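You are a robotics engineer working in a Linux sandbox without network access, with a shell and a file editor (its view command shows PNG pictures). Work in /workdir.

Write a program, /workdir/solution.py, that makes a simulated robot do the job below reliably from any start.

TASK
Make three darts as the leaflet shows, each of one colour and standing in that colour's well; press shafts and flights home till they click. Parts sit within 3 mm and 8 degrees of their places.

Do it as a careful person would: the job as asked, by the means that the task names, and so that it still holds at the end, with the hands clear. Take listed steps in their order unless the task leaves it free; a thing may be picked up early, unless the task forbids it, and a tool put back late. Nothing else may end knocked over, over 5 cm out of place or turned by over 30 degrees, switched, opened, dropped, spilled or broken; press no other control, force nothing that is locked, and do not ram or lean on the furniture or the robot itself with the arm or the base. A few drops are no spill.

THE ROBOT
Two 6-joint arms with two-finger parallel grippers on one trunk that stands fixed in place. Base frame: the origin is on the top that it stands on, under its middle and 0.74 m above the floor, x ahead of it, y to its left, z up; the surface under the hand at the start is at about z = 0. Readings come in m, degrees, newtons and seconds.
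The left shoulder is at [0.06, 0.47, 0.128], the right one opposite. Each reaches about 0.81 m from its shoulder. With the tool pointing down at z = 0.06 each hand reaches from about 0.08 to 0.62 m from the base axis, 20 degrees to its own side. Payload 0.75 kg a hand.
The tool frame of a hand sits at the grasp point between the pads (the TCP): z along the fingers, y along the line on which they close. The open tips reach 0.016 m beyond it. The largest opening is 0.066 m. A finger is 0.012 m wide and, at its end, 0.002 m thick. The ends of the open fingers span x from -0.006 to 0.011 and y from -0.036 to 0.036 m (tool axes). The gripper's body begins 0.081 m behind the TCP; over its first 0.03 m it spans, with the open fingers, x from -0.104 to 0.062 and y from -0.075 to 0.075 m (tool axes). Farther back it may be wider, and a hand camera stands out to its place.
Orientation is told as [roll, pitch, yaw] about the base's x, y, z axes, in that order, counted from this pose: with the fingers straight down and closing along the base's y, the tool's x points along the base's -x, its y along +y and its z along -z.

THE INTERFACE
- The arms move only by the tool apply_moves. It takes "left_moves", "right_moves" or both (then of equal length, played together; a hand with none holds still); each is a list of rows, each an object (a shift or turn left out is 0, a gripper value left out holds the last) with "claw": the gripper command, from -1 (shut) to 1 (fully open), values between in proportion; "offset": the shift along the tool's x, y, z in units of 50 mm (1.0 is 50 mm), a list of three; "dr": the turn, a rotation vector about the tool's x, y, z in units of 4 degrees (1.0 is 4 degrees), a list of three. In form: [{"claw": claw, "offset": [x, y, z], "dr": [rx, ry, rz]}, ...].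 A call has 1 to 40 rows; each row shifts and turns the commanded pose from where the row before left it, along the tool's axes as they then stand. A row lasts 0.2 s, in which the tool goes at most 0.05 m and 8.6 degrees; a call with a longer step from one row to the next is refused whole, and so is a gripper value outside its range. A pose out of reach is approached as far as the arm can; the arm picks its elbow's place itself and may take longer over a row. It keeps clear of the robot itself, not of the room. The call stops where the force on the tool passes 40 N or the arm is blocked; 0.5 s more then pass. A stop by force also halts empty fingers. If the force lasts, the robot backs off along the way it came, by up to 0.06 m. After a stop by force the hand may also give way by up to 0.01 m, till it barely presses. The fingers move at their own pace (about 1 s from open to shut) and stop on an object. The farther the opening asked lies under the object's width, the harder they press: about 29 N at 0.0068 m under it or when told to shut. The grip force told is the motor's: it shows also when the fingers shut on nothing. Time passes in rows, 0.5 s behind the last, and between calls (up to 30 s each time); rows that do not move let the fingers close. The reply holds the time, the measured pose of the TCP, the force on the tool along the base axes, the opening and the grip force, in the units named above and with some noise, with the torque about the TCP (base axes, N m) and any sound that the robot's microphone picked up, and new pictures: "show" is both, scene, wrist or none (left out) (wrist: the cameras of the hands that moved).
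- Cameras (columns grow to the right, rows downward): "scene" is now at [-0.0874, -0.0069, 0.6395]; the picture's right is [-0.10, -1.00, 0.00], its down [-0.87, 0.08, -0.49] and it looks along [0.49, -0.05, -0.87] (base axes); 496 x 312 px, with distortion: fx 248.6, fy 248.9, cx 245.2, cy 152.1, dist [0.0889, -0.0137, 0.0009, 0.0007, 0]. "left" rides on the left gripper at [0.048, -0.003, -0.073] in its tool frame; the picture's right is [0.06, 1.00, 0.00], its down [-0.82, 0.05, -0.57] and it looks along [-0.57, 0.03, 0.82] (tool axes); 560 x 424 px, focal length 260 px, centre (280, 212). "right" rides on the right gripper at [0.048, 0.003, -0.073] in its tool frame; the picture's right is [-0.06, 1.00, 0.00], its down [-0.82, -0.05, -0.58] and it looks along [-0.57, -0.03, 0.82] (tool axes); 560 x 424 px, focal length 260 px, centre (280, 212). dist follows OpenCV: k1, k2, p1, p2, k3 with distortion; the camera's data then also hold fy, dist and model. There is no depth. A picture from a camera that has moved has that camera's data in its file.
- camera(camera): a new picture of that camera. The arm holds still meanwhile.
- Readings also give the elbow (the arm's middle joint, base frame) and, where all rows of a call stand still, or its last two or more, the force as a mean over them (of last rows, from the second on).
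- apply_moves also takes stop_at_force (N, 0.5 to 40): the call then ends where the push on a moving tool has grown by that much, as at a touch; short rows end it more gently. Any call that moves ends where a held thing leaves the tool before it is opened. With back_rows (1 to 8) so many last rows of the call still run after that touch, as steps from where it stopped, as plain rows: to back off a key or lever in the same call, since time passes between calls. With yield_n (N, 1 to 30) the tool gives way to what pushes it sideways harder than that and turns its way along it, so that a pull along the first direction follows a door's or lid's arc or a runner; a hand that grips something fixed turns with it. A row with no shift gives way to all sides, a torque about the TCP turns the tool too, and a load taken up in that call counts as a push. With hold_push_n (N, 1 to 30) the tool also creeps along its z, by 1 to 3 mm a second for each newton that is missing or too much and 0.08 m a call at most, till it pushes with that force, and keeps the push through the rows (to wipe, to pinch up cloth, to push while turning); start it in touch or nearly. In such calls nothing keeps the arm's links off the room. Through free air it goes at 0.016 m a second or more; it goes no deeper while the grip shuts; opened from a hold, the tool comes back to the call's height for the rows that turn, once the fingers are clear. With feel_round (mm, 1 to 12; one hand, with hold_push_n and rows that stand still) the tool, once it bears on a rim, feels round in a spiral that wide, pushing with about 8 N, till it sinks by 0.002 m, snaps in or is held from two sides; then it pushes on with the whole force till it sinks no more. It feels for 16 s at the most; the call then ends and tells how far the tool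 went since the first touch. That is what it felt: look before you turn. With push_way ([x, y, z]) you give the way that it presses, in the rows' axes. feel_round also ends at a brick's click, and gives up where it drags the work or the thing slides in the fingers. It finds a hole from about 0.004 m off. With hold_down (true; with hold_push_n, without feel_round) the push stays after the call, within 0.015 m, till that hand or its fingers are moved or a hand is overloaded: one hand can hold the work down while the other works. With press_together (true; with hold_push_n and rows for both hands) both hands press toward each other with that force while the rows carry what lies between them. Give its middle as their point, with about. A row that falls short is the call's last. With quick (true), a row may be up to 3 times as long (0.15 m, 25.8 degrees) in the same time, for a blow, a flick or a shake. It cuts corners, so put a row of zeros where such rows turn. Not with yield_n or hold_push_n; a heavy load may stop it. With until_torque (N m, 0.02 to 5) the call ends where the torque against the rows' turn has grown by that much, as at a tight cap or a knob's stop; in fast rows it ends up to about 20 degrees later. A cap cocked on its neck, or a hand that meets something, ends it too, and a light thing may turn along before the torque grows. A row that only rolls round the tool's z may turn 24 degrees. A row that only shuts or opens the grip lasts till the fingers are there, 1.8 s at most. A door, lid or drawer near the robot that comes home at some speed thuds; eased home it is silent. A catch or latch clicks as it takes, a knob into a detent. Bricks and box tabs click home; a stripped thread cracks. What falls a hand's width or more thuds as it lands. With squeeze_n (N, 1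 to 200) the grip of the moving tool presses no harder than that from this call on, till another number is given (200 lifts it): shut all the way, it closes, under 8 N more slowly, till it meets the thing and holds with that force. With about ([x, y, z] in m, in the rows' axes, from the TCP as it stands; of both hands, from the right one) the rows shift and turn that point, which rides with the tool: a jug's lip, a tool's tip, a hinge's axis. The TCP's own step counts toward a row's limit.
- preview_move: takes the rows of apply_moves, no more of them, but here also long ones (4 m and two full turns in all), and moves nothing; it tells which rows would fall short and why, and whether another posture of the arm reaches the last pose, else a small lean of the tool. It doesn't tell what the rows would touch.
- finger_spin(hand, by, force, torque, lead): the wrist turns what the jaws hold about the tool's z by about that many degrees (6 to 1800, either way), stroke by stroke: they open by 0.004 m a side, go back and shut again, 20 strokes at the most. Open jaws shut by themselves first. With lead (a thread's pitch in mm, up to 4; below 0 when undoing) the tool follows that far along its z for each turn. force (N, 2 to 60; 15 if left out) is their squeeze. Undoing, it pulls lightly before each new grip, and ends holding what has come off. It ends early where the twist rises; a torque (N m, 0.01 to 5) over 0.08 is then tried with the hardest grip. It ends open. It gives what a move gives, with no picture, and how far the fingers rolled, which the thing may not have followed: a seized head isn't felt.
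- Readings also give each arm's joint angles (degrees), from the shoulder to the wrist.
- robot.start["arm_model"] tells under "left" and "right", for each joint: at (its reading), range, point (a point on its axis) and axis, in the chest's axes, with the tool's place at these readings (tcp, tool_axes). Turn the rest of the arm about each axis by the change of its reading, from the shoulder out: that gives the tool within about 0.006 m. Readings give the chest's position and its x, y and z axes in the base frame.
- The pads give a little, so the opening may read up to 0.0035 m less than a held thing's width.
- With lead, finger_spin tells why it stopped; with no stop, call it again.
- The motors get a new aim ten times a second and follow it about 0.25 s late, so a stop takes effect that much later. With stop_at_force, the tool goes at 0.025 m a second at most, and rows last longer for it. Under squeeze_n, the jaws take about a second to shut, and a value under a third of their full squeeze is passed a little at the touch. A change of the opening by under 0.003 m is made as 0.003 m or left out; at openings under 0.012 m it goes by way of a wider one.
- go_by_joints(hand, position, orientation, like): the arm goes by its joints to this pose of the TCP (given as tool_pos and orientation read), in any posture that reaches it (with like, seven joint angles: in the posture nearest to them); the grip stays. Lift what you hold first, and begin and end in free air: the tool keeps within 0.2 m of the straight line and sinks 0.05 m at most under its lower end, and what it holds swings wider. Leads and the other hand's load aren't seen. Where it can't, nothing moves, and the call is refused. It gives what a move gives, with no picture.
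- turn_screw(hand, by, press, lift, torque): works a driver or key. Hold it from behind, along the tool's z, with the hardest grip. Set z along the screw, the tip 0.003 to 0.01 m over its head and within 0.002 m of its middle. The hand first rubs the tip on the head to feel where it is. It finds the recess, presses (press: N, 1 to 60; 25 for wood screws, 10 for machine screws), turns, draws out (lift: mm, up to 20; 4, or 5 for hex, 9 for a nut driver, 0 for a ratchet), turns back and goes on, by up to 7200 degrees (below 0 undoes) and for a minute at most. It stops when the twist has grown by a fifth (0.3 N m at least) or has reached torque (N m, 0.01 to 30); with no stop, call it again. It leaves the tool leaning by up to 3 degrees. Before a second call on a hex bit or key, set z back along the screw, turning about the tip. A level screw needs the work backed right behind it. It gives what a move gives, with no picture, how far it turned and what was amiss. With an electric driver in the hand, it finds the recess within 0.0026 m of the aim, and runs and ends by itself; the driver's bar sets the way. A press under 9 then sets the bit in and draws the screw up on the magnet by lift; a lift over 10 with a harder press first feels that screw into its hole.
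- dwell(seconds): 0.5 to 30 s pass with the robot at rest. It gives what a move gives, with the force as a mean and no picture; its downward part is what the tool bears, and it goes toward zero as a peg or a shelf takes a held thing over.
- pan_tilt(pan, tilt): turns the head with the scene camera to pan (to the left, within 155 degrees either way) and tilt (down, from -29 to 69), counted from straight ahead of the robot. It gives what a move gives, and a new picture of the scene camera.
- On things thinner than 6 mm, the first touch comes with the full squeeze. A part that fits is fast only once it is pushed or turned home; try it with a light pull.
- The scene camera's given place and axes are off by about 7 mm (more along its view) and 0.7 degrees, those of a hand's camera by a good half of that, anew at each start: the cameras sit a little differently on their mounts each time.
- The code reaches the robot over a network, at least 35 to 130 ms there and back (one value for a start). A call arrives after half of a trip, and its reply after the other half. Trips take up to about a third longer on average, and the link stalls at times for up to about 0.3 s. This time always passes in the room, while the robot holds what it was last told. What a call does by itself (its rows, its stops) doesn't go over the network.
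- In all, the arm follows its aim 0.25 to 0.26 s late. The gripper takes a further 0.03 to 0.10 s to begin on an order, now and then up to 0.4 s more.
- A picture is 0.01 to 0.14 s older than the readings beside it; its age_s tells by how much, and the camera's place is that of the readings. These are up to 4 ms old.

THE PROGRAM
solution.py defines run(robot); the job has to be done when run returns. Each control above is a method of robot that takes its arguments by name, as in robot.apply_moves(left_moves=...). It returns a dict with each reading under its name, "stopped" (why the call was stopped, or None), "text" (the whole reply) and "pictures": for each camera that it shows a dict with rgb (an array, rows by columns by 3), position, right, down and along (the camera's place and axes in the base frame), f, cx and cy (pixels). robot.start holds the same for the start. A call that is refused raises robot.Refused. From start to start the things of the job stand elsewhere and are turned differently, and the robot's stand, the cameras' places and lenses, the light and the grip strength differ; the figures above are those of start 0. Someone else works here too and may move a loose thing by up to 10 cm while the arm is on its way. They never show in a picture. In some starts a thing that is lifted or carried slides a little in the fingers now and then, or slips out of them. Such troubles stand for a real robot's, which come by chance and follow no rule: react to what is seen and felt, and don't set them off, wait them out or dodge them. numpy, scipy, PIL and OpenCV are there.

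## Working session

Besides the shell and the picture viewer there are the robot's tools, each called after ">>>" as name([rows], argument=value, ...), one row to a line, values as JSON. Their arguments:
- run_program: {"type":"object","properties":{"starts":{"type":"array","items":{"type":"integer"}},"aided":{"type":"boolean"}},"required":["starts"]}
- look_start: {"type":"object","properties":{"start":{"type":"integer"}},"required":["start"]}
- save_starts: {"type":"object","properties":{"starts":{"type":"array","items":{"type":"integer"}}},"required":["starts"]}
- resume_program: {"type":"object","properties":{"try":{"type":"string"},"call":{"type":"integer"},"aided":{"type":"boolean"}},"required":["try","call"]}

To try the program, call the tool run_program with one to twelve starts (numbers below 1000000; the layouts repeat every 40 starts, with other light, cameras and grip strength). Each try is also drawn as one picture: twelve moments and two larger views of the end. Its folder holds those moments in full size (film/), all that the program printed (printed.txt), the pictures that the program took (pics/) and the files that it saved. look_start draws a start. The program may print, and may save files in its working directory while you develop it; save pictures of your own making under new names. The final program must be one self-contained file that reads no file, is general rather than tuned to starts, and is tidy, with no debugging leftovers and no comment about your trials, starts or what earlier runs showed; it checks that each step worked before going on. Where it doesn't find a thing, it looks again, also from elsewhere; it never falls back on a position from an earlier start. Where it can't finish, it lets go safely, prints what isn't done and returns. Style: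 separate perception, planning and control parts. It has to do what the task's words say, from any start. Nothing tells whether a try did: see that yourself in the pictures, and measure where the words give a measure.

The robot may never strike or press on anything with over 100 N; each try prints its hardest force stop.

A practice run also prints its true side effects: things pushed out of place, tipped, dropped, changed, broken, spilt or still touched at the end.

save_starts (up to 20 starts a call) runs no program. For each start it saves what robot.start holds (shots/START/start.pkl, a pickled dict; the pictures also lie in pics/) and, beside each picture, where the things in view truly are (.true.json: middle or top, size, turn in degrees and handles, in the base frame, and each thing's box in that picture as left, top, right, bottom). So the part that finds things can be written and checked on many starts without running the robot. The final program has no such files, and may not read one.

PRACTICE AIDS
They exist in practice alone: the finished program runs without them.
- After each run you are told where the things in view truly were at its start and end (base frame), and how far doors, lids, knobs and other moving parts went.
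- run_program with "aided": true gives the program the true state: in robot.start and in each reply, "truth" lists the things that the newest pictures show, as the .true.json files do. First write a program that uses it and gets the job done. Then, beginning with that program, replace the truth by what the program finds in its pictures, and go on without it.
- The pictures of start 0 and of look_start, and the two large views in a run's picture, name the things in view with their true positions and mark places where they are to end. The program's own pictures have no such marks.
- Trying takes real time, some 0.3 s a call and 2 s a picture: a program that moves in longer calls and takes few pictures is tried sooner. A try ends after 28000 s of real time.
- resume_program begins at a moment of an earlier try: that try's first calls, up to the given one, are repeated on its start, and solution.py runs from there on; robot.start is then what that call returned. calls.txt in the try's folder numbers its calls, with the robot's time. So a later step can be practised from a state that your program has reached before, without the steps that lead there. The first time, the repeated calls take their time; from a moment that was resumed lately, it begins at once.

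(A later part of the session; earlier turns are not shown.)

```bash
cd /workdir; cat src/80_job.py
```

```text
# =============================================================================
# The job
# =============================================================================

ATTEMPTS = 12           # at each step of each dart
REPLANS = 4             # how many plans that find no way count as one attempt
ENTERED = 3.5 * MM      # a part that is this far past a mouth is in it
SINKING_DRIFT = 0.3 * MM        # how far a hand strays from its shoulder as it starts to go down


class Job:
    def __init__(self, robot):
        self.rig = Rig(robot)
        self.arms = self.rig.arms
        self.scene = None
        self.spoilt = set()     # darts that have left their wells

    # ---- getting about ----

    def load(self, hand):
        return next((part for part in self.scene.parts if part.hand == hand), None)

    def carried(self, part):
        return self.rig.tool(part.hand) @ part.held

    def free_hands(self, point):
        """The empty hands, the nearer to a point first."""
        return sorted((hand for hand in HANDS if not self.load(hand)),
                      key=lambda hand: np.linalg.norm(self.arms[hand].shoulder - point))

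    def obstacles(self, hand):
        """Everything that a hand has to keep clear of, the other arm and its load included."""
        solids = self.scene.things() + self.scene.tops() + self.rig.solids(partner(hand))
        if load := self.load(partner(hand)):
            solids.append(load.kind.solid.at(self.carried(load)))
        return solids

    def make_room(self, hand, postures):
        """Sends the other hand home if it is in the way of these postures."""
        solids = [solid for joints in postures for solid in self.arms[hand].solids(joints, FULL_OPENING)]
        if least_gap(solids, self.rig.solids(partner(hand)), 30 * MM) < 30 * MM:
            self.go_home(partner(hand))

    def go_home(self, hand):
        if self.scene:
            self.travel(hand, home_joints(self.arms[hand]), alone=True)
        else:
            self.rig.follow(hand, [home_joints(self.arms[hand])])

    def travel(self, hand, joints, opening=None, alone=False):
        """Takes a hand to a posture. Unless it is to manage alone, the other hand makes way if need be."""
        rig, load = self.rig, self.load(hand)
        widest = max(rig.opening(hand), opening or 0)
        alone = alone or bool(self.load(partner(hand)))
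        for margin in ROUTE_MARGINS[:2 if alone else 1]:
            route = plan_route(self.arms[hand], rig.joints[hand], joints, widest, self.obstacles(hand), margin,
                               load and load.kind.solid.at(load.held))
            if route and rig.reaches(hand, route):
                dbg('  travel', hand, len(route), joints / DEG, margin / MM)
                return rig.follow(hand, route, opening)
        if alone:
            self.bar(hand, joints)
        self.go_home(partner(hand))
        self.travel(hand, joints, opening, alone=True)

    def bar(self, hand, joints):
        """Gives up on a posture, and has later plans avoid it."""
        self.arms[hand].barred.append(joints)
        raise NoWay(f'the {hand} hand finds no clear way')

    def retreat(self, hand):
        """Draws an empty hand back along its fingers."""
        rig = self.rig
        rig.glide(hand, plan_retreat(self.arms[hand], rig.tool(hand), rig.opening(hand), self.obstacles(hand)))

    # ---- looking ----

    def overview(self, aside):
        """Views from raised postures all over the table, with the waists turned a little aside."""
        rig, views = self.rig, []
        for hand, arm in self.arms.items():
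            for joints in survey_joints(arm) + np.r_[aside, np.zeros(5)]:
                with contextlib.suppress(NoWay):
                    if self.scene is None and rig.reaches(hand, [joints]):
                        rig.follow(hand, [joints])
                    elif self.scene and least_gap(arm.solids(joints, FULL_OPENING), self.obstacles(hand), 1) > 0.025:
                        self.travel(hand, joints, FULL_OPENING)
                    else:
                        continue
                    views += rig.look(hand)
        return views

    def survey(self):
        """Photographs the table with both hands, calibrates the arms and finds everything anew."""
        views = []
        for aside, earlier in ((0, self.scene), (6 * DEG, None), (-6 * DEG, self.scene)):
            for hand in HANDS:
                self.go_home(hand)
            fresh = self.overview(aside)
            self.rig.balance(fresh)
            views += fresh
            arms = copy.deepcopy(self.arms)
            if scene := calibrate(arms, views, earlier):
                break
        else:
            raise Setback('the stand and the boards are not found')
        self.arms.update(arms)
        if self.scene:
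            scene.take_over(self.scene)
        self.scene = scene
        self.check_darts(views)
        find_parts(scene, views)
        dbg('  survey', scene.stand[:3, 3] / MM, [str(part) for part in scene.missing()])

    def check_darts(self, views):
        """Strikes off the darts that are no longer seen in their wells. A lone nose is merely loose again."""
        for dart in COLOURS:
            parts = [part for part in self.scene.parts if part.dart == dart]
            if parts and is_gone(parts[:2][-1], views, self.scene):
                dbg('  review: gone', dart)
                if len(parts) == 1:
                    parts[0].lose(parts[0].point(0.5))
                else:
                    self.spoilt.add(dart)

    def aim_camera(self, hand, marks, wish, subject=None, reserved=(), shunned=()):
        """Takes an empty hand to where it sees the marks; tells whether there was such a place."""
        scene, shunned = self.scene, list(shunned)
        hiders = scene.things(subject) + scene.tops(sunk=MM) + self.rig.solids(partner(hand))
        for _ in range(4):
            joints = plan_view(self.arms[hand], self.rig.joints[hand], marks, wish,
                               self.obstacles(hand) + list(reserved), hiders, shunned)
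            if joints is None:
                break
            with contextlib.suppress(NoWay):
                self.travel(hand, joints, FULL_OPENING, alone=True)
                return True
            shunned.append(joints)
        return False

    def look_at(self, point, radius, wish, subject=None):
        """Views of a place from the nearest empty hand that can see it; none if neither can."""
        for hand in self.free_hands(point):
            if self.aim_camera(hand, point + circle(radius, 0, 8), wish, subject):
                return self.rig.look(hand)
        return []

    def search(self, part, spots):
        """Looks at spots on the table, each from several sides, until a missing part is found."""
        for spot in spots:
            spot, views = np.r_[spot[:2], self.scene.floor(spot) + 25 * MM], []
            for dip in (65, 40, 40):
                if part.pose is None:
                    views += self.look_at(spot, 30 * MM, fresh_side(spot, views, dip * DEG, 0.24))
                    find_parts(self.scene, views)
                    dbg('  search', part, spot / MM, len(views), part.pose is not None and part.point(0.5) / MM, part.dart)

    def inspect(self, part):
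        """Takes close looks at a part, to be sure of how it rests and which end is which."""
        scene, looks = self.scene, []
        for _ in range(3):
            point = part.point(0.5)
            if part.kind is SHAFT:
                looks += self.look_at(point, SHAFT.length / 2, fresh_side(point, looks, 65 * DEG, 0.2), part)
            else:
                looks += self.look_at(point, 10 * MM, end_on(part.pose[:3, 2], point, looks), part)
            views = looks if confirm(part, looks, scene) is False else list(dict.fromkeys(part.views + looks))
            part.lose(point)
            find_parts(scene, views)
            dbg('  inspect', part, part.pose is not None and (part.pose[:3, 2], end_evidence(part, part.pose, looks, scene)), watch=(part, None, looks[-1:]) if part.pose is not None else None)
            if part.pose is None:
                raise Setback(f'the {part} is not where it was')
            if part.kind is COLLAR or end_evidence(part, part.pose, looks, scene) > PLAIN_EVIDENCE:
                break
        part.inspected = True

    # ---- taking and leaving ----

    def reach_for(self, part, pick):
        """Brings the open fingers round a part, looking at it from just behind the grip and again in it.

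        Returns the tool's pose that the grip calls for as the part was last seen.
        """
        rig, hand, tool = self.rig, pick.station.arm.hand, pick.station.tool
        grip, behind, halfway, *_, lifted = pick.station.postures
        self.make_room(hand, pick.station.postures)
        self.travel(hand, behind, pick.station.openings[0])
        if not rig.reaches(hand, [halfway, grip, lifted]):
            self.bar(hand, grip)
        for looks, (leeway, twist) in enumerate(((12 * MM, 25 * DEG), (6 * MM, 10 * DEG), (3 * MM, 10 * DEG))):
            views = rig.look(hand)
            seen = confirm(part, views, self.scene)
            earlier, tool = tool, levelled(part.kind, part.pose) @ invert(pick.held)
            moved = np.linalg.norm(carry(tool, Z * TIP) - carry(earlier, Z * TIP))
            turned = np.linalg.norm(twist_of(invert(earlier) @ tool)[3:])
            miss = carry(invert(rig.tool(hand)) @ tool, Z * TIP) - Z * TIP
            dbg('  reach', seen, 'moved %.1f turned %.1f' % (moved / MM, turned / DEG), miss / MM, watch=(part, None, views) if looks else None)
            if seen is False or not (seen or looks) or moved > leeway or turned > twist:
                part.lose(part.point(0.5))
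                raise Setback(f'the {part} is not where it was')
            if not looks and (moved > 4 * MM or turned > 7 * DEG):
                raise NoWay(f'the {part} calls for another grip')
            if looks == 2 or np.linalg.norm(miss) < 2 * MM:
                return tool
            if not looks:
                rig.glide(hand, tool @ shift(-Z * 12 * MM))
            if not rig.settle(hand, tool, Z * TIP, -tool[:3, 2] * 8 * MM, 1.2 * MM):
                self.bar(hand, grip)

    def pick(self, part, pick):
        """Takes a part and lifts it."""
        rig, kind, hand = self.rig, part.kind, pick.station.arm.hand
        tool = self.reach_for(part, pick)
        held = squared(kind, invert(rig.tool(hand)) @ tool @ as_held(kind, pick))
        part.lose(part.point(0.5))
        opening = rig.grip(hand, 0, FIN_SQUEEZE if is_by_fin(kind, held) else FULL_SQUEEZE)
        dbg('  grip', opening / MM, rig.reply[hand + '_grip_force'], 'purchase', purchase(kind, held) / MM)
        if not fills(kind, held, opening):
            rig.grip(hand, pick.station.openings[0])
            raise Setback(f'the fingers missed the {part}')
        part.hand, part.held = hand, held
        rig.glide(hand, shift(Z * LIFT) @ rig.tool(hand))

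    def hover(self, part, goal):
        """Takes a carried part above its goal and returns the Station there."""
        _, station = plan_place(self.scene, self.arms[part.hand], part, part.held, goal)
        if station is None:
            raise BadGrip(f'the {part} cannot be put in place as it is held')
        self.make_room(part.hand, station.postures)
        self.travel(part.hand, station.postures[-1])
        return station

    def release(self, part):
        """Takes the push off and opens the fingers. The part then counts as missing until it is seen."""
        rig, hand, point = self.rig, part.hand, self.carried(part)[:3, 3]
        rig.relax(hand)
        rig.grip(hand, width_of(part.kind, part.held) + FINGER_ROOM)
        part.lose(point)

    def set_down(self, part, goal):
        """Leaves a carried part on a spare spot."""
        rig, hand = self.rig, part.hand
        station = self.hover(part, goal)
        rig.glide(hand, shift(Z * 8 * MM) @ station.tool)
        rig.settle(hand, station.tool, part.held[:3, 3], Z * 6 * MM, 2 * MM)
        self.release(part)
        self.retreat(hand)

    def shove(self, part, start, end):
        """Pushes a part along with the shut fingertips, from one Station to another."""
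        rig, hand, point = self.rig, start.arm.hand, part.point(0.5)
        self.make_room(hand, start.postures + end.postures)
        self.travel(hand, start.postures[1], 0)
        seen = confirm(part, rig.look(hand), self.scene)
        if seen is False or np.linalg.norm(part.point(0.5) - point) > 4 * MM:
            part.lose(point)
            raise Setback(f'the {part} is not where it was')
        if not rig.settle(hand, start.tool, Z * TIP, -start.tool[:3, 2] * 8 * MM, 1.5 * MM):
            self.bar(hand, start.postures[0])
        part.lose(point + (end.tool - start.tool)[:3, 3])
        rig.glide(hand, end.tool, step=4 * MM)
        self.retreat(hand)

    def dislodge(self, part):
        """Gets a part that cannot be fitted from where it is to any other place: lifted if possible, or pushed."""
        if picks := plan_picks(self.scene, self.arms, part, part.pose, any_end=True):
            self.pick(part, min(picks, key=lambda pick: pick.cost))
            self.unload(part.hand)
        elif stations := plan_shove(self.scene, self.arms, part):
            self.shove(part, *stations)
        else:
            raise Setback(f'no hand can get at the {part}')

    # ---- fitting ----

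    def aligned(self, part, goal, height):
        """The tool pose that holds a carried part upright, some way above its mouth."""
        spin = turn(Z * yaw_of(self.carried(part)[:, 0]))
        return shift(goal.target.point(1) + Z * height) @ spin @ invert(part.held)

    def offset(self, part, goal):
        """From the mouth to a carried part's lower end."""
        return self.carried(part)[:3, 3] - goal.target.point(1)

    def depth(self, part, goal):
        dbg('   in', self.offset(part, goal) / MM, self.rig.reply[part.hand + '_contact_force'], self.rig.reply[part.hand + '_grip_force'], self.rig.reply.get('heard'))
        return -self.offset(part, goal)[2]

    def watch(self, part, goal, station, across, shunned):
        """Aims the empty hand's camera at a carried part and its mouth, at right angles to a direction."""
        target = goal.target
        reserved = [solid for joints in station.postures for solid in self.arms[part.hand].solids(joints, 0.03)]
        marks = np.vstack([carry(self.carried(part), cylinder(part.kind.radius, 0, 8 * MM, 6)),
                           carry(target.pose, circle(target.kind.radius, target.kind.length, 12))])
        self.aim_camera(partner(part.hand), marks, side_on(across), target, reserved, shunned)

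    def look_at_load(self, part):
        """Views of a carried part from its own hand and from the watching one."""
        views = self.rig.look(part.hand, partner(part.hand))
        register_by_fingers(views[1], part.kind.painted.at(self.carried(part)), self.carried(part)[:3, 3])
< truncated lines 301-304 >
...Brings a carried part just above its mouth by what both cameras see, and returns the Station.

        The watching hand keeps away from the `shunned` postures, and adds its own to them.
        """
        rig, hand, watcher, target = self.rig, part.hand, partner(part.hand), goal.target
        for _ in range(3):
            station, believed = self.hover(part, goal), part.held
            self.watch(part, goal, station, np.cross(rig.tool(hand)[:3, 1], Z), shunned)
            views = self.look_at_load(part)
            if not measure_held(part, views, self.scene):
                raise BadGrip(f'the {part} is not seen in the fingers')
            dbg('   purchase', purchase(part.kind, part.held) / MM)
            if goal.pressed and purchase(part.kind, part.held) < FIRM_PURCHASE:
                raise BadGrip(f'the {part} has slid to the edge of the pads')
            if angle_between(part.held[:3, 2], believed[:3, 2]) < 4 * DEG:
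                break
        alignment, height, moves = Alignment(part, target, self.scene), HOVER, 0
        lead = unit((self.arms[hand].shoulder - target.point(1)) * (X + Y)) * SINKING_DRIFT
        for _ in range(7):
            variances, directions = np.linalg.eigh(alignment.add(views))
            offset, lean = self.offset(part, goal), angle_between(self.carried(part)[:3, 2], Z)
            dbg('  line up', offset / MM, 'lean %.1f' % (lean / DEG), 'sd', np.sqrt(variances) / MM, watch=(part, target, views))
            if height < HOVER and variances[1] > (0.5 * MM) ** 2 and moves < 2:
                moves += 1
                shunned.append(rig.joints[watcher])
                self.watch(part, goal, station, directions[:, 1], shunned)
            elif height < HOVER and np.linalg.norm((offset - lead)[:2]) < 0.8 * MM and lean < 2.5 * DEG:
                break
            else:
                height = 4 * MM if lean < 5 * DEG else HOVER
                rig.settle(hand, shift(lead) @ self.aligned(part, goal, height), part.held[:3, 3], Z * 8 * MM,
                           np.array([0.55, 0.55, 2]) * MM)
            views = self.look_at_load(part)
        shunned.append(rig.joints[watcher])
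        return station

    def lower(self, part, goal, drop, free):
        """Lowers a lined-up part by `drop` past the mouth, or until it meets resistance; returns its depth.

        `free` is the lift force felt in free air. Once a collar is threaded it is
        held so lightly that it turns with the shaft instead of wedging on it.
        """
        rig, hand, start = self.rig, part.hand, self.rig.tool(part.hand)
        first = depth = self.depth(part, goal)
        aim, eased = max(depth, MM), False
        while aim < drop + 6 * MM and not (eased and depth > drop - 2 * MM):
            aim += np.clip(min(depth, (drop - depth) / 1.5), 3 * MM, 20 * MM)
            with contextlib.suppress(NoWay):
                rig.glide(hand, shift(-Z * (aim - first)) @ start, step=max(2.5 * MM, depth / 5), freedom=0)
            depth = self.depth(part, goal)
            expected = goal.pressed or depth > drop - 4 * MM
            if part.kind is COLLAR and depth > ENTERED and not eased:
                eased = rig.grip(hand, 0, squeeze=3)
            elif rig.lift_force(hand) > free + (3.5 if expected else 6) or aim > depth + 7 * MM:
                break
        return depth

    def ease_in(self, part, goal, free):
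        """Draws a part that has caught on the rim back over the mouth under a light push; tells whether it sinks."""
        rig, hand, line = self.rig, part.hand, self.aligned(part, goal, 0)
        caught = depth = self.depth(part, goal)
        for _ in range(6):
            excess = rig.lift_force(hand) - free - 5
            rig.push(hand, shift(-Z * depth) @ line, 0.5 * excess * Z)
            depth = self.depth(part, goal)
            if depth > max(caught + 1.5 * MM, ENTERED):
                dbg('  EASED', part)
                return True
        return False

    def press(self, part, goal, free, clicks):
        """Pushes a part down ever harder, until the robot's count of clicks is reached or it will not go in."""
        rig, hand, line = self.rig, part.hand, self.aligned(part, goal, 0)
        depth = self.depth(part, goal)
        for _ in range(16):
            force = rig.lift_force(hand) - free
            astray = np.linalg.norm(self.offset(part, goal)[:2]) > 7 * MM or depth > goal.depth + 8 * MM
            if rig.clicks >= clicks or astray or force > (28 if depth > 5 * MM else 8):
                break
            rig.push(hand, shift(-Z * depth) @ line, -3 * Z)
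            depth = self.depth(part, goal)

    def has_entered(self, part, goal):
        """Takes the push off a part and looks whether its lower end is inside the mouth."""
        self.rig.relax(part.hand)
        views = self.look_at_load(part)
        if measure_held(part, views, self.scene):
            with contextlib.suppress(Setback):
                Alignment(part, goal.target, self.scene).add(views)
        dbg('  entered?', self.offset(part, goal) / MM, watch=(part, goal.target, views))
        return self.depth(part, goal) > ENTERED / 2 and np.linalg.norm(self.offset(part, goal)[:2]) < 3 * MM

    def drive(self, part, goal, station):
        """Takes a lined-up part down to its seat, pressing it if it has to click; tells whether it has entered."""
        rig, host = self.rig, goal.target
        free, clicks = rig.lift_force(part.hand), rig.clicks + 1 + host.unclicked
        drop = goal.depth - np.clip((station.tool @ part.held - goal.poses[0])[2, 3], 0, max(goal.slides))
        depth = self.lower(part, goal, drop, free)
        if depth < ENTERED + MM and self.ease_in(part, goal, free):
            depth = self.lower(part, goal, drop, free)
        if not goal.pressed:
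            return depth > (ENTERED if part.kind is COLLAR else max(0.65 * drop, ENTERED + MM))
        for _ in range(3):
            self.press(part, goal, free, clicks)
            if rig.clicks >= clicks:
                break
            if rig.clicks < clicks - host.unclicked and not self.has_entered(part, goal):
                return False
        part.unclicked = rig.clicks < clicks
        host.unclicked &= part.unclicked
        return True

    def insert(self, part, dart):
        """Puts a carried part in its place on a dart, and makes sure that it is there."""
        rig, scene, hand, shunned = self.rig, self.scene, part.hand, []
        for _ in range(4):
            goal = goal_for(scene, dart)
            station = self.line_up(part, goal, shunned)
            _save(self, part, goal, station)
            if self.drive(part, goal, station):
                break
            dbg('  JAM', part)
            self.withdraw(hand)
            if not part.hand:
                raise Setback(f'the {part} was pushed out of the fingers')
        else:
            raise BadGrip(f'the {part} does not go in')
        seated = scene.seat(dart) @ turn(Z * yaw_of(self.carried(part)[:, 0]))
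        sure = goal.pressed and not part.unclicked
        self.release(part)
        if sure:
            part.pose, part.dart = seated, dart
        self.retreat(hand)
        if not sure:
            views = rig.look(hand, partner(hand))
            find_parts(scene, views)
            self.search(part, [seated[:3, 3]])
            dbg('  placed', part, part.dart, len(part.views), part.pose is not None and refine([f := resting_fit(part, part.pose)], part.views, scene) is not None and np.array([f.support([v]) for v in part.views]) * 10, 'NOCLICK' * goal.pressed, watch=(part, goal.target, views))
            if part.kind is NOSE and part.pose is not None and not (
                    part.dart and hole_evidence(part, part.pose, views, scene) > PLAIN_EVIDENCE):
                self.inspect(part)
        if scene.wanted(dart) is part.kind:
            raise Setback(f'the {part} did not end in its place')

    # ---- the steps ----

    def fetch(self, kind, dart):
        """Picks up a dart's next part, by way of a spare spot if it lies awkwardly, and returns it."""
        scene, goal = self.scene, goal_for(self.scene, dart)
        choice = [part for part in scene.parts
                  if part.kind is kind and not part.dart and part.colour in (dart, 'brass')]
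        for detours_left in (2, 1, 0):
            for part in choice:
                if part.pose is not None and not part.stands() and kind is not FLIGHT and not part.inspected:
                    self.inspect(part)
            plans = [(*plan_transfer(scene, part, plan_picks(scene, self.arms, part, part.pose), goal), part)
                     for part in choice if part.pose is not None]
            if not plans:
                raise Setback(f'the {choice[0]} is not found')
            cost, pick, part = min(plans, key=lambda plan: plan[0])
            detour = (detours_left and cost > FAIR_COST
                      and plan_detour(scene, self.arms, part, goal, min(cost - 1.5, WORST_COST)))
            if detour:
                dbg(part, 'DETOUR', cost, detour[0].cost, is_endwise(detour[0].held))
                self.pick(part, detour[0])
                self.set_down(part, detour[1])
            elif pick:
                dbg(part, 'by', pick.station.arm.hand, 'cost %.1f' % cost, 'tilt', angle_between(Z, -as_held(kind, pick)[:3, 2]) / DEG)
                self.pick(part, pick)
                return part
            elif detours_left:
                dbg(part, 'FREE by ')
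                self.dislodge(part)
            else:
                break
            self.search(part, [part.last])
        raise Setback(f'no hand can take the {choice[0]} to its place')

    def withdraw(self, hand):
        """Draws a hand away from what it may touch: back if it is empty, up with its load."""
        rig, load = self.rig, self.load(hand)
        rig.relax(hand)
        if load and not fills(load.kind, load.held, rig.opening(hand)):
            load.lose(self.carried(load)[:3, 3])
            print(f'The {load} has slipped out of the fingers.')
            load = None
        with contextlib.suppress(NoWay):
            if load:
                solid = load.kind.solid.at(self.carried(load))
                lowest = solid.points[:, 2].min()
                tops = [other.point(1)[2] for other in self.scene.others()
                        if other.solid().gap(solid, 5 * MM) < 5 * MM]
                rig.glide(hand, shift(Z * (max(tops + [lowest]) + 15 * MM - lowest)) @ rig.tool(hand))
            elif least_gap(rig.solids(hand), self.obstacles(hand), 15 * MM) < 15 * MM:
                self.retreat(hand)

    def unload(self, hand):
        """Leaves what a hand carries on a clear spot."""
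        if part := self.load(hand):
            goal = plan_set_down(self.scene, self.arms[hand], part, self.rig.tool(hand))
            if goal is None:
                raise Setback(f'there is no place to leave the {part}')
            self.set_down(part, goal)

    def recover(self, setback, failures):
        """Gets clear after a setback and looks at how things now are, the more thoroughly the more often it came."""
        afresh = failures % 2 == 0
        for hand in HANDS:
            self.withdraw(hand)
            if afresh or isinstance(setback, BadGrip):
                self.unload(hand)
        for part in self.scene.missing():
            if part.last is not None:
                self.search(part, [part.last])
        if len(self.free_hands(0 * Z)) == 2 and (afresh or self.scene.missing()):
            self.survey()
        for part in self.scene.missing() if failures == 3 else ():
            self.search(part, search_spots(self.scene.stand[:3, 3] if part.last is None else part.last))

    def begin(self):
        """Makes the first survey, more than once if need be; tells whether the furniture is found."""
        for _ in range(3):
            try:
                self.survey()
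                return True
            except Exception as setback:
                print(f'Setback at the first look: {setback}.')
        return False

    def assemble(self):
        """Takes the leaflet's steps in order, each for all three darts."""
        failures, blocks, trouble = Counter(), 0, None
        while steps := [(kind, dart) for kind in STEPS for dart in COLOURS[::-1] if dart not in self.spoilt
                        and self.scene.wanted(dart) is kind and failures[kind, dart] < ATTEMPTS]:
            kind, dart = steps[0]
            try:
                if trouble:
                    self.recover(*trouble)
                    trouble = None
                    continue
                _save(self)
                for hand in HANDS:
                    if (load := self.load(hand)) and (load.kind is not kind or load.colour not in (dart, 'brass')):
                        self.unload(hand)
                self.insert(self.load('left') or self.load('right') or self.fetch(kind, dart), dart)
            except Exception as setback:
                print(f'Setback with the {dart} dart: {setback}.')
                dbg('SETBACK', dart, kind.name, setback, '' if isinstance(setback, Setback) else traceback.format_exc())
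                replan = isinstance(setback, NoWay) and len(self.free_hands(0 * Z)) == 2
                blocks += replan
                counted = not replan or blocks % REPLANS == 0
                failures[kind, dart] += counted
                trouble = None if trouble else (setback, failures[kind, dart] if counted else 1)

    def finish(self):
        """Empties the hands, takes a last look at the darts and gets clear of them."""
        def last_look(hand):
            middle, across = carry(self.scene.stand, Z * 0.1), self.scene.stand[:3, 1]
            if self.aim_camera(hand, middle + circle(60 * MM, 0, 8), side_on(across, 0.24)):
                views.extend(self.rig.look(hand))

        views = []
        for action, hand in itertools.product((self.unload, last_look, self.go_home), HANDS):
            try:
                action(hand)
            except Exception as setback:
                print(f'Setback at the end: {setback}.')
        if views:
            self.check_darts(views)

    def shortcomings(self):
        """What is not done, in words."""
        for dart in COLOURS:
            if dart in self.spoilt:
                yield f'the {dart} dart is no longer seen in its well'
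            elif kind := self.scene.wanted(dart):
                yield f'the {dart} dart still needs its {kind.name}'
        yield from (f'the {part} was not heard to click' for part in self.scene.parts if part.unclicked)


def run(robot):
    job = Job(robot)
    if not job.begin():
        print('Not done: no dart is made.')
        return
    job.assemble()
    job.finish()
    print('\n'.join(f'Not done: {lack}.' for lack in job.shortcomings()) or 'All three darts are made.')
```

```bash
cd /workdir; cat src/65_grips.py
```

```text
# =============================================================================
# Planning: grips, places and viewpoints
# =============================================================================

STAND_OFF = 45 * MM         # open fingers come and go by this much along their length
LIFT = 35 * MM
HOVER = 27 * MM             # a part first stops this far above the mouth that it is to enter
FINGER_ROOM = 7 * MM        # between each open finger and the part
TIP_MIDDLE, TIP_HALF_WIDTH = 2.7 * MM, 6.2 * MM
FIRM_PURCHASE = 5 * MM      # the least length of a part between the pads that will do for pressing it home
TILTS = np.array([0, 12, 24, 34, 44, 54, 64, 76, 90]) * DEG
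FAIR_COST, WORST_COST = 6.5, 30.0       # of a transfer: beyond these it is avoided, and not made at all
SPINS = [turn(Z * angle * DEG) for angle in range(0, 360, 15)]


@dataclass
class Goal:
    """Where a part is to be put."""
    poses: list             # any of these will do
    depth: float = 0.0      # how far it goes down from the mouth
    target: Part = None     # what it goes into or over
    pressed: bool = False
    slides: tuple = (0.0,)  # how far it may be left to slide by itself


@dataclass
class Pick:
    """A way of taking a part."""
    cost: float
    station: 'Station'
    held: np.ndarray        # the part's pose in the tool's frame
    flipped: bool           # whether the part is taken by its lower end


def cheapest(options, surcharge, limit=np.inf):
    """The best of (cost, item) pairs under a limit once a surcharge is added, which is dear to work out."""
    best = (limit, None)
    for cost, item in sorted(options, key=lambda option: option[0]):
        if cost >= best[0]:
            break
        best = min(best, (cost + surcharge(item), item), key=lambda option: option[0])
    return (np.inf, None) if best[1] is None else best


def goal_for(scene, dart):
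    """The Goal of a dart's next part."""
    kind = scene.wanted(dart)
    host, depth = STEPS[kind]
    slides = np.array({NOSE: (0, 2, 4), COLLAR: (0, 3, 18, 36)}.get(kind, (0,))) * MM
    return Goal([scene.seat(dart) @ spin for spin in SPINS], depth, scene.fitted(dart, host),
                kind in (SHAFT, FLIGHT), tuple(slides))


def resting_goal(kind, turns, spot):
    """The Goal of resting on a spot, turned in any of these ways."""
    solids = [kind.solid.at(pose) for pose in turns]
    return Goal([shift(spot - np.r_[solid.centre[:2], solid.points[:, 2].min() - 0.5 * MM]) @ pose
                 for pose, solid in zip(turns, solids)], slides=(0.0, 3 * MM))


def purchase(kind, held):
    """The length of a part that the pads surely touch when it sits so in the tool's frame."""
    axis = carry(held, np.outer(np.arange(0, kind.length, 0.25 * MM), Z))
    touched = []
    for error in (-1.5 * MM, 0, 1.5 * MM):
        x, _, z = (axis + np.cross(held[:3, 2], Y) * error).T
        touched.append(np.sum((z < TIP) & (np.abs(x - TIP_MIDDLE) < TIP_HALF_WIDTH + 0.15 * (TIP - z))))
    return np.mean(touched + [min(touched)]) * 0.25 * MM


@functools.lru_cache(maxsize=None)
def grip_pose(kind, tilt, room):
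    """The purchase of the best grip on a part, and the tool's pose for it in the part's frame.

    The fingers lean by `tilt` from the part's axis and end within `room` beyond it.
    """
    farthest = min(8 * MM, room - TIP_HALF_WIDTH * abs(np.cos(tilt)))
    height = kind.lowest_grip + TIP_HALF_WIDTH * abs(np.sin(tilt))
    tools = [shift((np.sign(tilt) * beyond, 0, height)) @ tool_turn(0, tilt) @ shift((-TIP_MIDDLE, 0, -TIP))
             for beyond in np.linspace(min(farthest, 0), farthest, 9)]
    return max(((purchase(kind, invert(tool)), tool) for tool in tools), key=lambda option: option[0])


def is_endwise(held):
    """Whether the pads are on a part's end faces."""
    return abs(held[1, 2]) > 0.7


def is_by_fin(kind, held):
    """Whether the pads are on a fin, or on the edges of two."""
    return bool(kind.fins) and carry(invert(held), (TIP_MIDDLE, 0, TIP))[2] < FIN[:, 2].max() - 4 * MM


def width_of(kind, held):
    if not is_by_fin(kind, held):
        return kind.length if is_endwise(held) else 2 * kind.radius
    x, y, z = np.vstack([carry(held, fin.points) for fin in kind.fins]).T
    between = y[(z < TIP) & (np.abs(x - TIP_MIDDLE) < TIP_HALF_WIDTH)]
    return np.ptp(between) if len(between) else 0.0


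def fills(kind, held, opening):
    """Whether shut fingers with this opening have a part between them as expected."""
    width = width_of(kind, held)
    return width - 2 * (kind.radius - kind.rim) - 3.5 * MM < opening < width + 2 * MM


def squared(kind, held):
    """How a part sits in the tool's frame once the pads have drawn it into their middle plane."""
    height = kind.length / 2 if is_endwise(held) else carry(invert(held), Z * (TIP - 6 * MM))[2]
    pivot = shift(carry(held, Z * height))
    righted = turn(np.cross(held[:3, 2], unit(held[:3, 2] * (Y if is_endwise(held) else X + Z))))
    return shift(pivot[:3, 3] * (1, 0, 1)) @ righted @ invert(pivot) @ held


def grounded(scene, kind, pose):
    """The pose brought down or up onto the top under it, if it nearly rests there."""
    pose = levelled(kind, pose)
    solid = kind.solid.at(pose)
    gap = solid.points[:, 2].min() - scene.floor(solid.centre)
    return shift(-Z * gap) @ pose if kind.holes and abs(gap) < 3.5 * MM else pose


def crowding(gap, wanted):
    """The cost of having less room than wanted."""
    return np.inf if gap < 0.3 * MM else 6 * max(0.0, 1 - gap / wanted) ** 3


class Station:
    """A tool pose where a part is taken or left, with the ways there: empty from behind, loaded from above."""

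    def __init__(self, arm, tool, rise, width, opening):
        self.arm, self.tool = arm, tool
        rises = np.linspace(0, rise, int(rise / 0.05) + 2)[1:]
        self.openings = [opening] * 3 + [width] * len(rises)
        self.postures, self.strain = [], np.inf
        for pose in itertools.chain((tool @ shift(-Z * back * STAND_OFF) for back in (0, 1, 0.4)),
                                    (shift(Z * height) @ tool for height in rises)):
            self.postures.append(arm.joints_for(pose))
            if self.postures[-1] is None:
                return
        if max(np.abs(joints - self.postures[0]).max() for joints in self.postures) < 50 * DEG:
            self.strain = max(map(strain, self.postures)) + 6 * sum(
                np.abs(self.postures - other).max(1).min() < 10 * DEG for other in arm.barred)

    def crowding(self, things, tops):
        """The cost of nearby things. The fingers alone may come close to the tops."""
        worst = 0.0
        for joints, opening in zip(self.postures, self.openings):
            solids = self.arm.solids(joints, opening)
            worst = max(worst, crowding(least_gap(solids[:2], tops, 1.5 * MM), 1.5 * MM),
                        crowding(least_gap(solids[:2], things, 9 * MM), 9 * MM),
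                        crowding(least_gap(solids[2:], things + tops, 26 * MM) - 4 * MM, 22 * MM))
            if worst == np.inf:
                break
        return worst

    def fouling(self, kind, pose):
        """The cost of fingers that come near a part's fins as they arrive or shut, unless they are to take one."""
        if not kind.fins or is_by_fin(kind, invert(self.tool) @ pose):
            return 0.0
        stages = ((self.tool @ shift(-Z * 10 * MM), self.openings[0]), (self.tool, self.openings[0]),
                  (self.tool, self.openings[-1]))
        fingers = [finger for stage in stages for finger in placed_fingers(FINGER_LOOKS, *stage)]
        return crowding(least_gap(fingers, [fin.at(pose) for fin in kind.fins], 4 * MM), 4 * MM)


def plan_place(scene, arm, part, held, goal, limit=np.inf):
    """The cost and the Station for taking a part, held so in the tool's frame, to its goal."""
    if goal.target and (is_endwise(held) or is_by_fin(part.kind, held)):
        return np.inf, None
    width = width_of(part.kind, held)
    under = [other for other in scene.others(part)
             if goal.target and other.dart and other.dart == goal.target.dart and other.kind is not SHAFT]
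    things = scene.fixtures + [other.solid() for other in scene.others(part) if other not in under]
    tops = scene.tops() + [other.solid() for other in under]
    options = []
    for pose, slide in itertools.product(goal.poses, goal.slides):
        station = Station(arm, shift(Z * slide) @ pose @ invert(held), max(goal.depth - slide + HOVER, LIFT),
                          width, width + FINGER_ROOM)
        if station.strain < np.inf:
            give = goal.pressed * arm.torques(station.postures[0], -20 * Z, pose[:3, 3]) / STIFFNESS
            unsteady = goal.pressed * max(0.0, 30 * DEG - station.postures[0][4]) / (7 * DEG)
            options.append((station.strain + give @ give / (5 * DEG) ** 2 + unsteady ** 2
                            + (slide / max(*goal.slides, MM)) ** 2, station))
    return cheapest(options, lambda station: station.crowding(things, tops), limit)


def side_grips(kind, pose, floors, tilt, extra=0.0):
    """The costs, tool poses and openings for taking a part by its sides, the fingers leaning so from its axis."""
    if abs(pose[2, 2]) > 0.8:
        spins, heights = SPINS, [1.0, kind.radius]
    else:
        spins = [turn(Z * (yaw_of(pose[2, :2]) + (side + lean) * DEG))
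                 for side in (0, 180) for lean in (0, 8, -8, 15, -15, 22, -22, 30, -30, 42, -42)]
        heights = [carry(pose, Z * 0.75 * kind.length)[2] - floor for floor in floors]
    for spin, share, height in itertools.product(spins, (1, 0.5), heights):
        opening, slant = 2 * (kind.radius + share * FINGER_ROOM), abs((pose @ spin)[2, 1])
        room = (height - 1.2 * MM - slant * (opening / 2 + 2 * MM)) / np.sqrt(1 - slant ** 2)
        touched, grip = grip_pose(kind, tilt, min(round(room * 2000) / 2000, 0.02))
        tool = pose @ spin @ grip
        if touched > (2 * MM if kind.holes else FIRM_PURCHASE + 2 * MM) and tool[2, 2] < 0.2:
            yield (extra + 3 * max(0.0, 1 - touched / (12 * MM)) ** 2 + 3 * (1 - share) + 8 * slant ** 2,
                   tool, opening)


def end_grips(kind, pose, floors, tilt):
    """The same for taking a lying part by its end faces, the fingers leaning so from straight down."""
    middle = carry(pose, Z * kind.length / 2)
    for side, aside, share, floor in itertools.product((90, -90), (0, 3, -3), (1, 0.5), floors):
        tool = shift(middle) @ tool_turn(yaw_of(pose[:, 2]) + side * DEG, tilt) @ shift(X * aside * MM)
        room = tool[2, 3] - floor - 1.2 * MM - TIP_HALF_WIDTH * abs(np.sin(tilt))
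        beyond = min(room / np.cos(tilt), kind.radius - 2 * MM)
        if beyond > -2 * MM:
            yield (1.5 + abs(aside) / 4 + 3 * (1 - share) + max(0.0, 1 - beyond / (3 * MM)),
                   tool @ shift((-TIP_MIDDLE, 0, beyond - TIP)), kind.length + 2 * share * FINGER_ROOM)


def fin_grips(pose, tilt):
    """The same for taking a lying flight by the one or two fins that stand up, the fingers leaning so from square."""
    for sixth, roll, share in itertools.product(range(6), (0, np.pi), (1, 0.6)):
        turned = pose @ turn(Z * sixth * 60 * DEG)
        if turned[2, 0] > 0.85:
            height = (0 if sixth % 2 else FLIGHT.radius) + 2 * MM + TIP_HALF_WIDTH * abs(np.sin(tilt))
            tool = (turned @ shift((height, 0, 23 * MM)) @ tool_turn(0, tilt - 90 * DEG, roll)
                    @ shift((-TIP_MIDDLE, 0, -TIP)))
            yield (3 + 3 * abs(tilt) + 3 * (1 - share), tool,
                   width_of(FLIGHT, invert(tool) @ pose) + 2 * share * FINGER_ROOM)


def plan_picks(scene, arms, part, pose, any_end=False):
    """The best way to take a part at a pose, for each arm and each way of holding it.

    Unless `any_end` is set, only the grips are tried that serve for fitting it.
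    """
    kind, things, tops = part.kind, scene.things(part), scene.tops()
    pose = grounded(scene, kind, pose)
    floors = {scene.floor(carry(pose, Z * 0.75 * kind.length) + aside) for aside in circle(18 * MM, 0, 12)}
    tilts = [tilt for tilt in np.r_[TILTS, -TILTS[1:]] if kind is not FLIGHT or abs(tilt) < 80 * DEG]
    families = [(False, side_grips(kind, pose, floors, tilt)) for tilt in tilts]
    if kind is COLLAR or kind is NOSE and any_end:
        families += [(True, side_grips(kind, end_over_end(kind, pose), floors, tilt)) for tilt in tilts]
    if kind.holes and any_end and abs(pose[2, 2]) < 0.2:
        families += [(False, end_grips(kind, pose, floors, tilt)) for tilt in tilts if abs(tilt) < 60 * DEG]
    if not kind.holes and any_end:
        families += [(False, side_grips(kind, pose @ shift(Z * along), floors, side * tilt * DEG, extra=2))
                     for along in np.array((3,) if kind is FLIGHT else (0, -40, -80)) * MM
                     for tilt in (90, 105, 120) for side in (1, -1)]
    if kind is FLIGHT and any_end:
        families += [(False, fin_grips(pose, tilt)) for tilt in tilts if abs(tilt) < 30 * DEG]
    picks = []
    for flipped, grips in families:
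        grips = list(grips)
        for arm in arms.values():
            stations = [(cost, Station(arm, tool, LIFT, width_of(kind, invert(tool) @ pose), opening))
                        for cost, tool, opening in grips]
            cost, station = cheapest([(cost + station.strain, station) for cost, station in stations],
                                     lambda station: station.crowding(things, tops) + station.fouling(kind, pose),
                                     WORST_COST)
            if station:
                picks.append(Pick(cost, station, invert(station.tool) @ pose, flipped))
    return picks


def as_held(kind, pick):
    """A part's pose in the tool's frame after a Pick. A collar's upper end is the one that is held."""
    return end_over_end(kind, pick.held) if kind is COLLAR and pick.flipped else pick.held


def plan_transfer(scene, part, picks, goal, limit=WORST_COST):
    """The cost of the best way of taking a part to a goal, and its Pick or None."""
    def surcharge(pick):
        return plan_place(scene, pick.station.arm, part, as_held(part.kind, pick), goal, limit - pick.cost)[0]

    return cheapest([(pick.cost, pick) for pick in picks], surcharge, limit)


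def spare_places(scene, arm, part, near):
    """Clear level spots that are handy for an arm, the roomiest and nearest to a point first."""
    things, half, spots = scene.things(part), part.kind.length / 2, []
    for x, y in itertools.product(np.arange(0.135 + half, 0.45, 0.025), np.arange(-0.4, 0.41, 0.025)):
        spot = np.array([x, y, scene.floor((x, y))])
        room = min(thing.distance(spot[None] + Z * 10 * MM)[0] for thing in things + scene.tops()[:1])
        if (room > max(0.04, half) and 0.3 < np.linalg.norm(spot - arm.shoulder) < 0.48
                and all(scene.floor(spot + aside) == spot[2] for aside in circle(max(0.035, 0.7 * half), 0, 16))):
            spots.append((np.linalg.norm(spot - near) - 2 * min(room, 0.08), spot))
    return [spot for _, spot in sorted(spots, key=lambda entry: entry[0])]


def plan_detour(scene, arms, part, goal, limit):
    """A Pick and a Goal that put a part down where it is better placed for its own goal; or None.

    Neither of the two transfers may cost as much as `limit`.
    """
    kind, picks = part.kind, plan_picks(scene, arms, part, part.pose, any_end=True)
    upright = part.stands() and kind.holes and (kind is COLLAR or part.pose[2, 2] > 0)
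    least, best = limit, None
    for arm in sorted(arms.values(), key=lambda arm: np.linalg.norm(arm.shoulder - part.pose[:3, 3])):
        spots = spare_places(scene, arm, part, part.point(0.5))
        for spot, aside in itertools.product(spots[:12:4], (0, 40 * DEG, -40 * DEG)):
            inward = turn(Z * (yaw_of(arm.shoulder - spot) + aside))
            if upright:
                turns = SPINS
            elif kind is FLIGHT and not part.stands():
                turns = [inward @ turn(Z * -yaw_of(part.pose[:, 2])) @ part.pose]
            else:
                turns = [inward @ turn(Y * 90 * DEG) @ spin for spin in SPINS]
            spare = resting_goal(kind, turns, spot)
            _, pick = plan_transfer(scene, part, picks, spare, limit)
            if pick:
                cost, _ = plan_transfer(scene, part, plan_picks(scene, arms, part, spare.poses[0]), goal, least)
                if cost < least:
                    least, best = cost, (pick, spare)
                if cost < FAIR_COST - 1:
                    return best
    return best


def plan_set_down(scene, arm, part, tool):
    """The Goal for leaving a carried part on a clear spot, as it hangs or with the hand plumb; or None."""
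    hanging = tool @ part.held
    plumb = tool_turn(0, 0) @ part.held
    for spot in spare_places(scene, arm, part, hanging[:3, 3])[:12:2]:
        goal = resting_goal(part.kind, [spin @ pose for spin in SPINS[::2] for pose in (hanging, plumb)], spot)
        if plan_place(scene, arm, part, part.held, goal)[1]:
            return goal
    return None


def shoving_ways(scene, part):
    """Level shifts that take a part to a roomier place without meeting anything, each with its cost."""
    solid, floor = part.solid(), scene.floor(part.point(0.5))
    walls = scene.things(part) + [top for top in scene.tops() if top.points[:, 2].max() > floor + MM]
    for way in circle(1, 0, 16) @ scene.stand[:3, :3].T:
        gaps = [least_gap([solid.at(shift(way * gone * 5 * MM))], walls, 40 * MM) for gone in range(17)]
        for steps in (4, 8, 12, 16):
            if min(gaps[:steps + 1]) > min(gaps[0], 4 * MM) - MM and gaps[steps] > gaps[0] + 5 * MM:
                yield crowding(gaps[steps], 40 * MM) + 0.1 * steps, way * steps * 5 * MM


def plan_shove(scene, arms, part):
    """The Stations between which shut fingertips push a hemmed-in part to a roomier place; or None."""
    solid, things, tops = part.solid(), scene.things(part), scene.tops()
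    floor, options = scene.floor(solid.centre), []
    turns = [(0, 0), *itertools.product((24 * DEG, 44 * DEG), np.arange(4) * 90 * DEG)]
    for cost, move in sorted(shoving_ways(scene, part), key=lambda option: option[0])[:12]:
        way, across = unit(move), unit(np.cross(Z, move))
        ahead = solid.points[np.abs((solid.points - solid.centre) @ across) < 12 * MM]
        rear = np.r_[solid.centre[:2], floor] + way * ((ahead - solid.centre) @ way).min()
        for arm, heading, (tilt, roll), (back, aside) in itertools.product(
                arms.values(), np.arange(8) * 45 * DEG, turns, ((9, 0), (15, 0), (12, 3), (12, -3))):
            start = rear + (across * aside - way * back + Z * (4 + 2.5 * np.sin(tilt))) * MM
            tool = shift(start) @ tool_turn(yaw_of(way) + heading, tilt, roll) @ shift((-TIP_MIDDLE, 0, -TIP))
            if arm.joints_for(tool) is not None:
                options.append((cost + tilt + 0.02 * back + 0.3 * abs(aside),
                                (arm, tool, shift(move + way * (back - 4) * MM) @ tool)))

    def stations(arm, *tools):
        return [Station(arm, tool, LIFT, 0, 0) for tool in tools]

    def surcharge(option):
        start, end = stations(*option)
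        cost = start.strain + end.strain
        for station, near in ((start, tops + [solid]), (end, tops)):
            cost += station.crowding(things, near) if cost < WORST_COST else 0
        return cost

    _, best = cheapest(options, surcharge, WORST_COST)
    return best and stations(*best)


def viewing_poses():
    """Tool poses whose camera sees the origin, each with the camera's place."""
    poses = []
    for heading, dip, roll, off_axis in itertools.product(range(0, 360, 20), (12, 28, 45, 65),
                                                          (0, 45, -45, 90, -90, 180), (12, 30, 46, 60)):
        sight = tool_turn(heading * DEG, (90 - dip) * DEG, roll * DEG)
        for distance in (0.14, 0.19, 0.26):
            camera = sight @ shift(-Z * distance)
            poses.append((camera[:3, 3], camera @ turn(Y * off_axis * DEG) @ shift(-CAMERA_PLACE)))
    return [(eye, tool) for eye, tool in poses if tool[2, 2] < 0.1]


VIEWING_POSES = viewing_poses()


def side_on(across, distance=0.0):
    """The wish for a low view from about that far, at right angles to a level direction."""
    return lambda eye: (4 * (unit(eye[:2]) @ unit(across[:2])) ** 2 + 3 * unit(eye)[2] ** 2
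                        + ((np.linalg.norm(eye) - distance) / 0.17) ** 2)


def sameness(eye, spot, views):
    """The cost of looking at a spot from the side that earlier views show."""
    return sum(4 * max(0.0, unit(eye) @ unit(view.eye - spot)) ** 4 for view in views)


def end_on(axis, spot, views):
    """The wish for a near, fresh view of either end of something."""
    return lambda eye: (8 * (1 - abs(unit(eye) @ axis)) + 2 * (np.linalg.norm(eye) / 0.17) ** 2
                        + 0.6 * sameness(eye, spot, views))


def fresh_side(spot, views, dip, distance):
    """The wish for a fresh view of a spot."""
    return lambda eye: (8 * (unit(eye)[2] - np.sin(dip)) ** 2 + 8 * (np.linalg.norm(eye) / distance - 1) ** 2
                        + sameness(eye, spot, views))


def search_spots(near):
    """Spots all over the working area, the nearest to a point first."""
    spots = [np.array([x, y, 0]) for x in (0.08, 0.26, 0.44) for y in (-0.4, -0.2, 0, 0.2, 0.4)]
    return sorted(spots, key=lambda spot: np.linalg.norm(spot - near))


def plan_view(arm, present, marks, wish, obstacles, hiders, shunned=()):
    """A posture from which the open hand's camera sees the marks, or None.

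    `wish` gives the cost of a camera place, as seen from the marks' middle.
    """
    middle, options = marks.mean(0), []
    for eye, tool in VIEWING_POSES:
        cost = wish(eye)
        joints = arm.joints_for(shift(middle) @ tool) if cost < 8 else None
        if joints is not None and not any(np.abs(joints - other).max() < 15 * DEG for other in shunned):
            options.append((cost + 0.5 * strain(joints) + 0.3 * np.abs(joints - present).max(), joints))

    def surcharge(joints):
        eye = carry(arm.pose(joints), CAMERA_PLACE)
        hidden = np.any([solid.blocks(eye, marks) for solid in hiders], axis=0).mean()
        if hidden > 0.7:
            return np.inf
        gap = least_gap(arm.solids(joints, FULL_OPENING), obstacles, 40 * MM)
        return 8 * hidden ** 2 + crowding(gap - 12 * MM, 28 * MM)

    return cheapest(options, surcharge, 14)[1]
```

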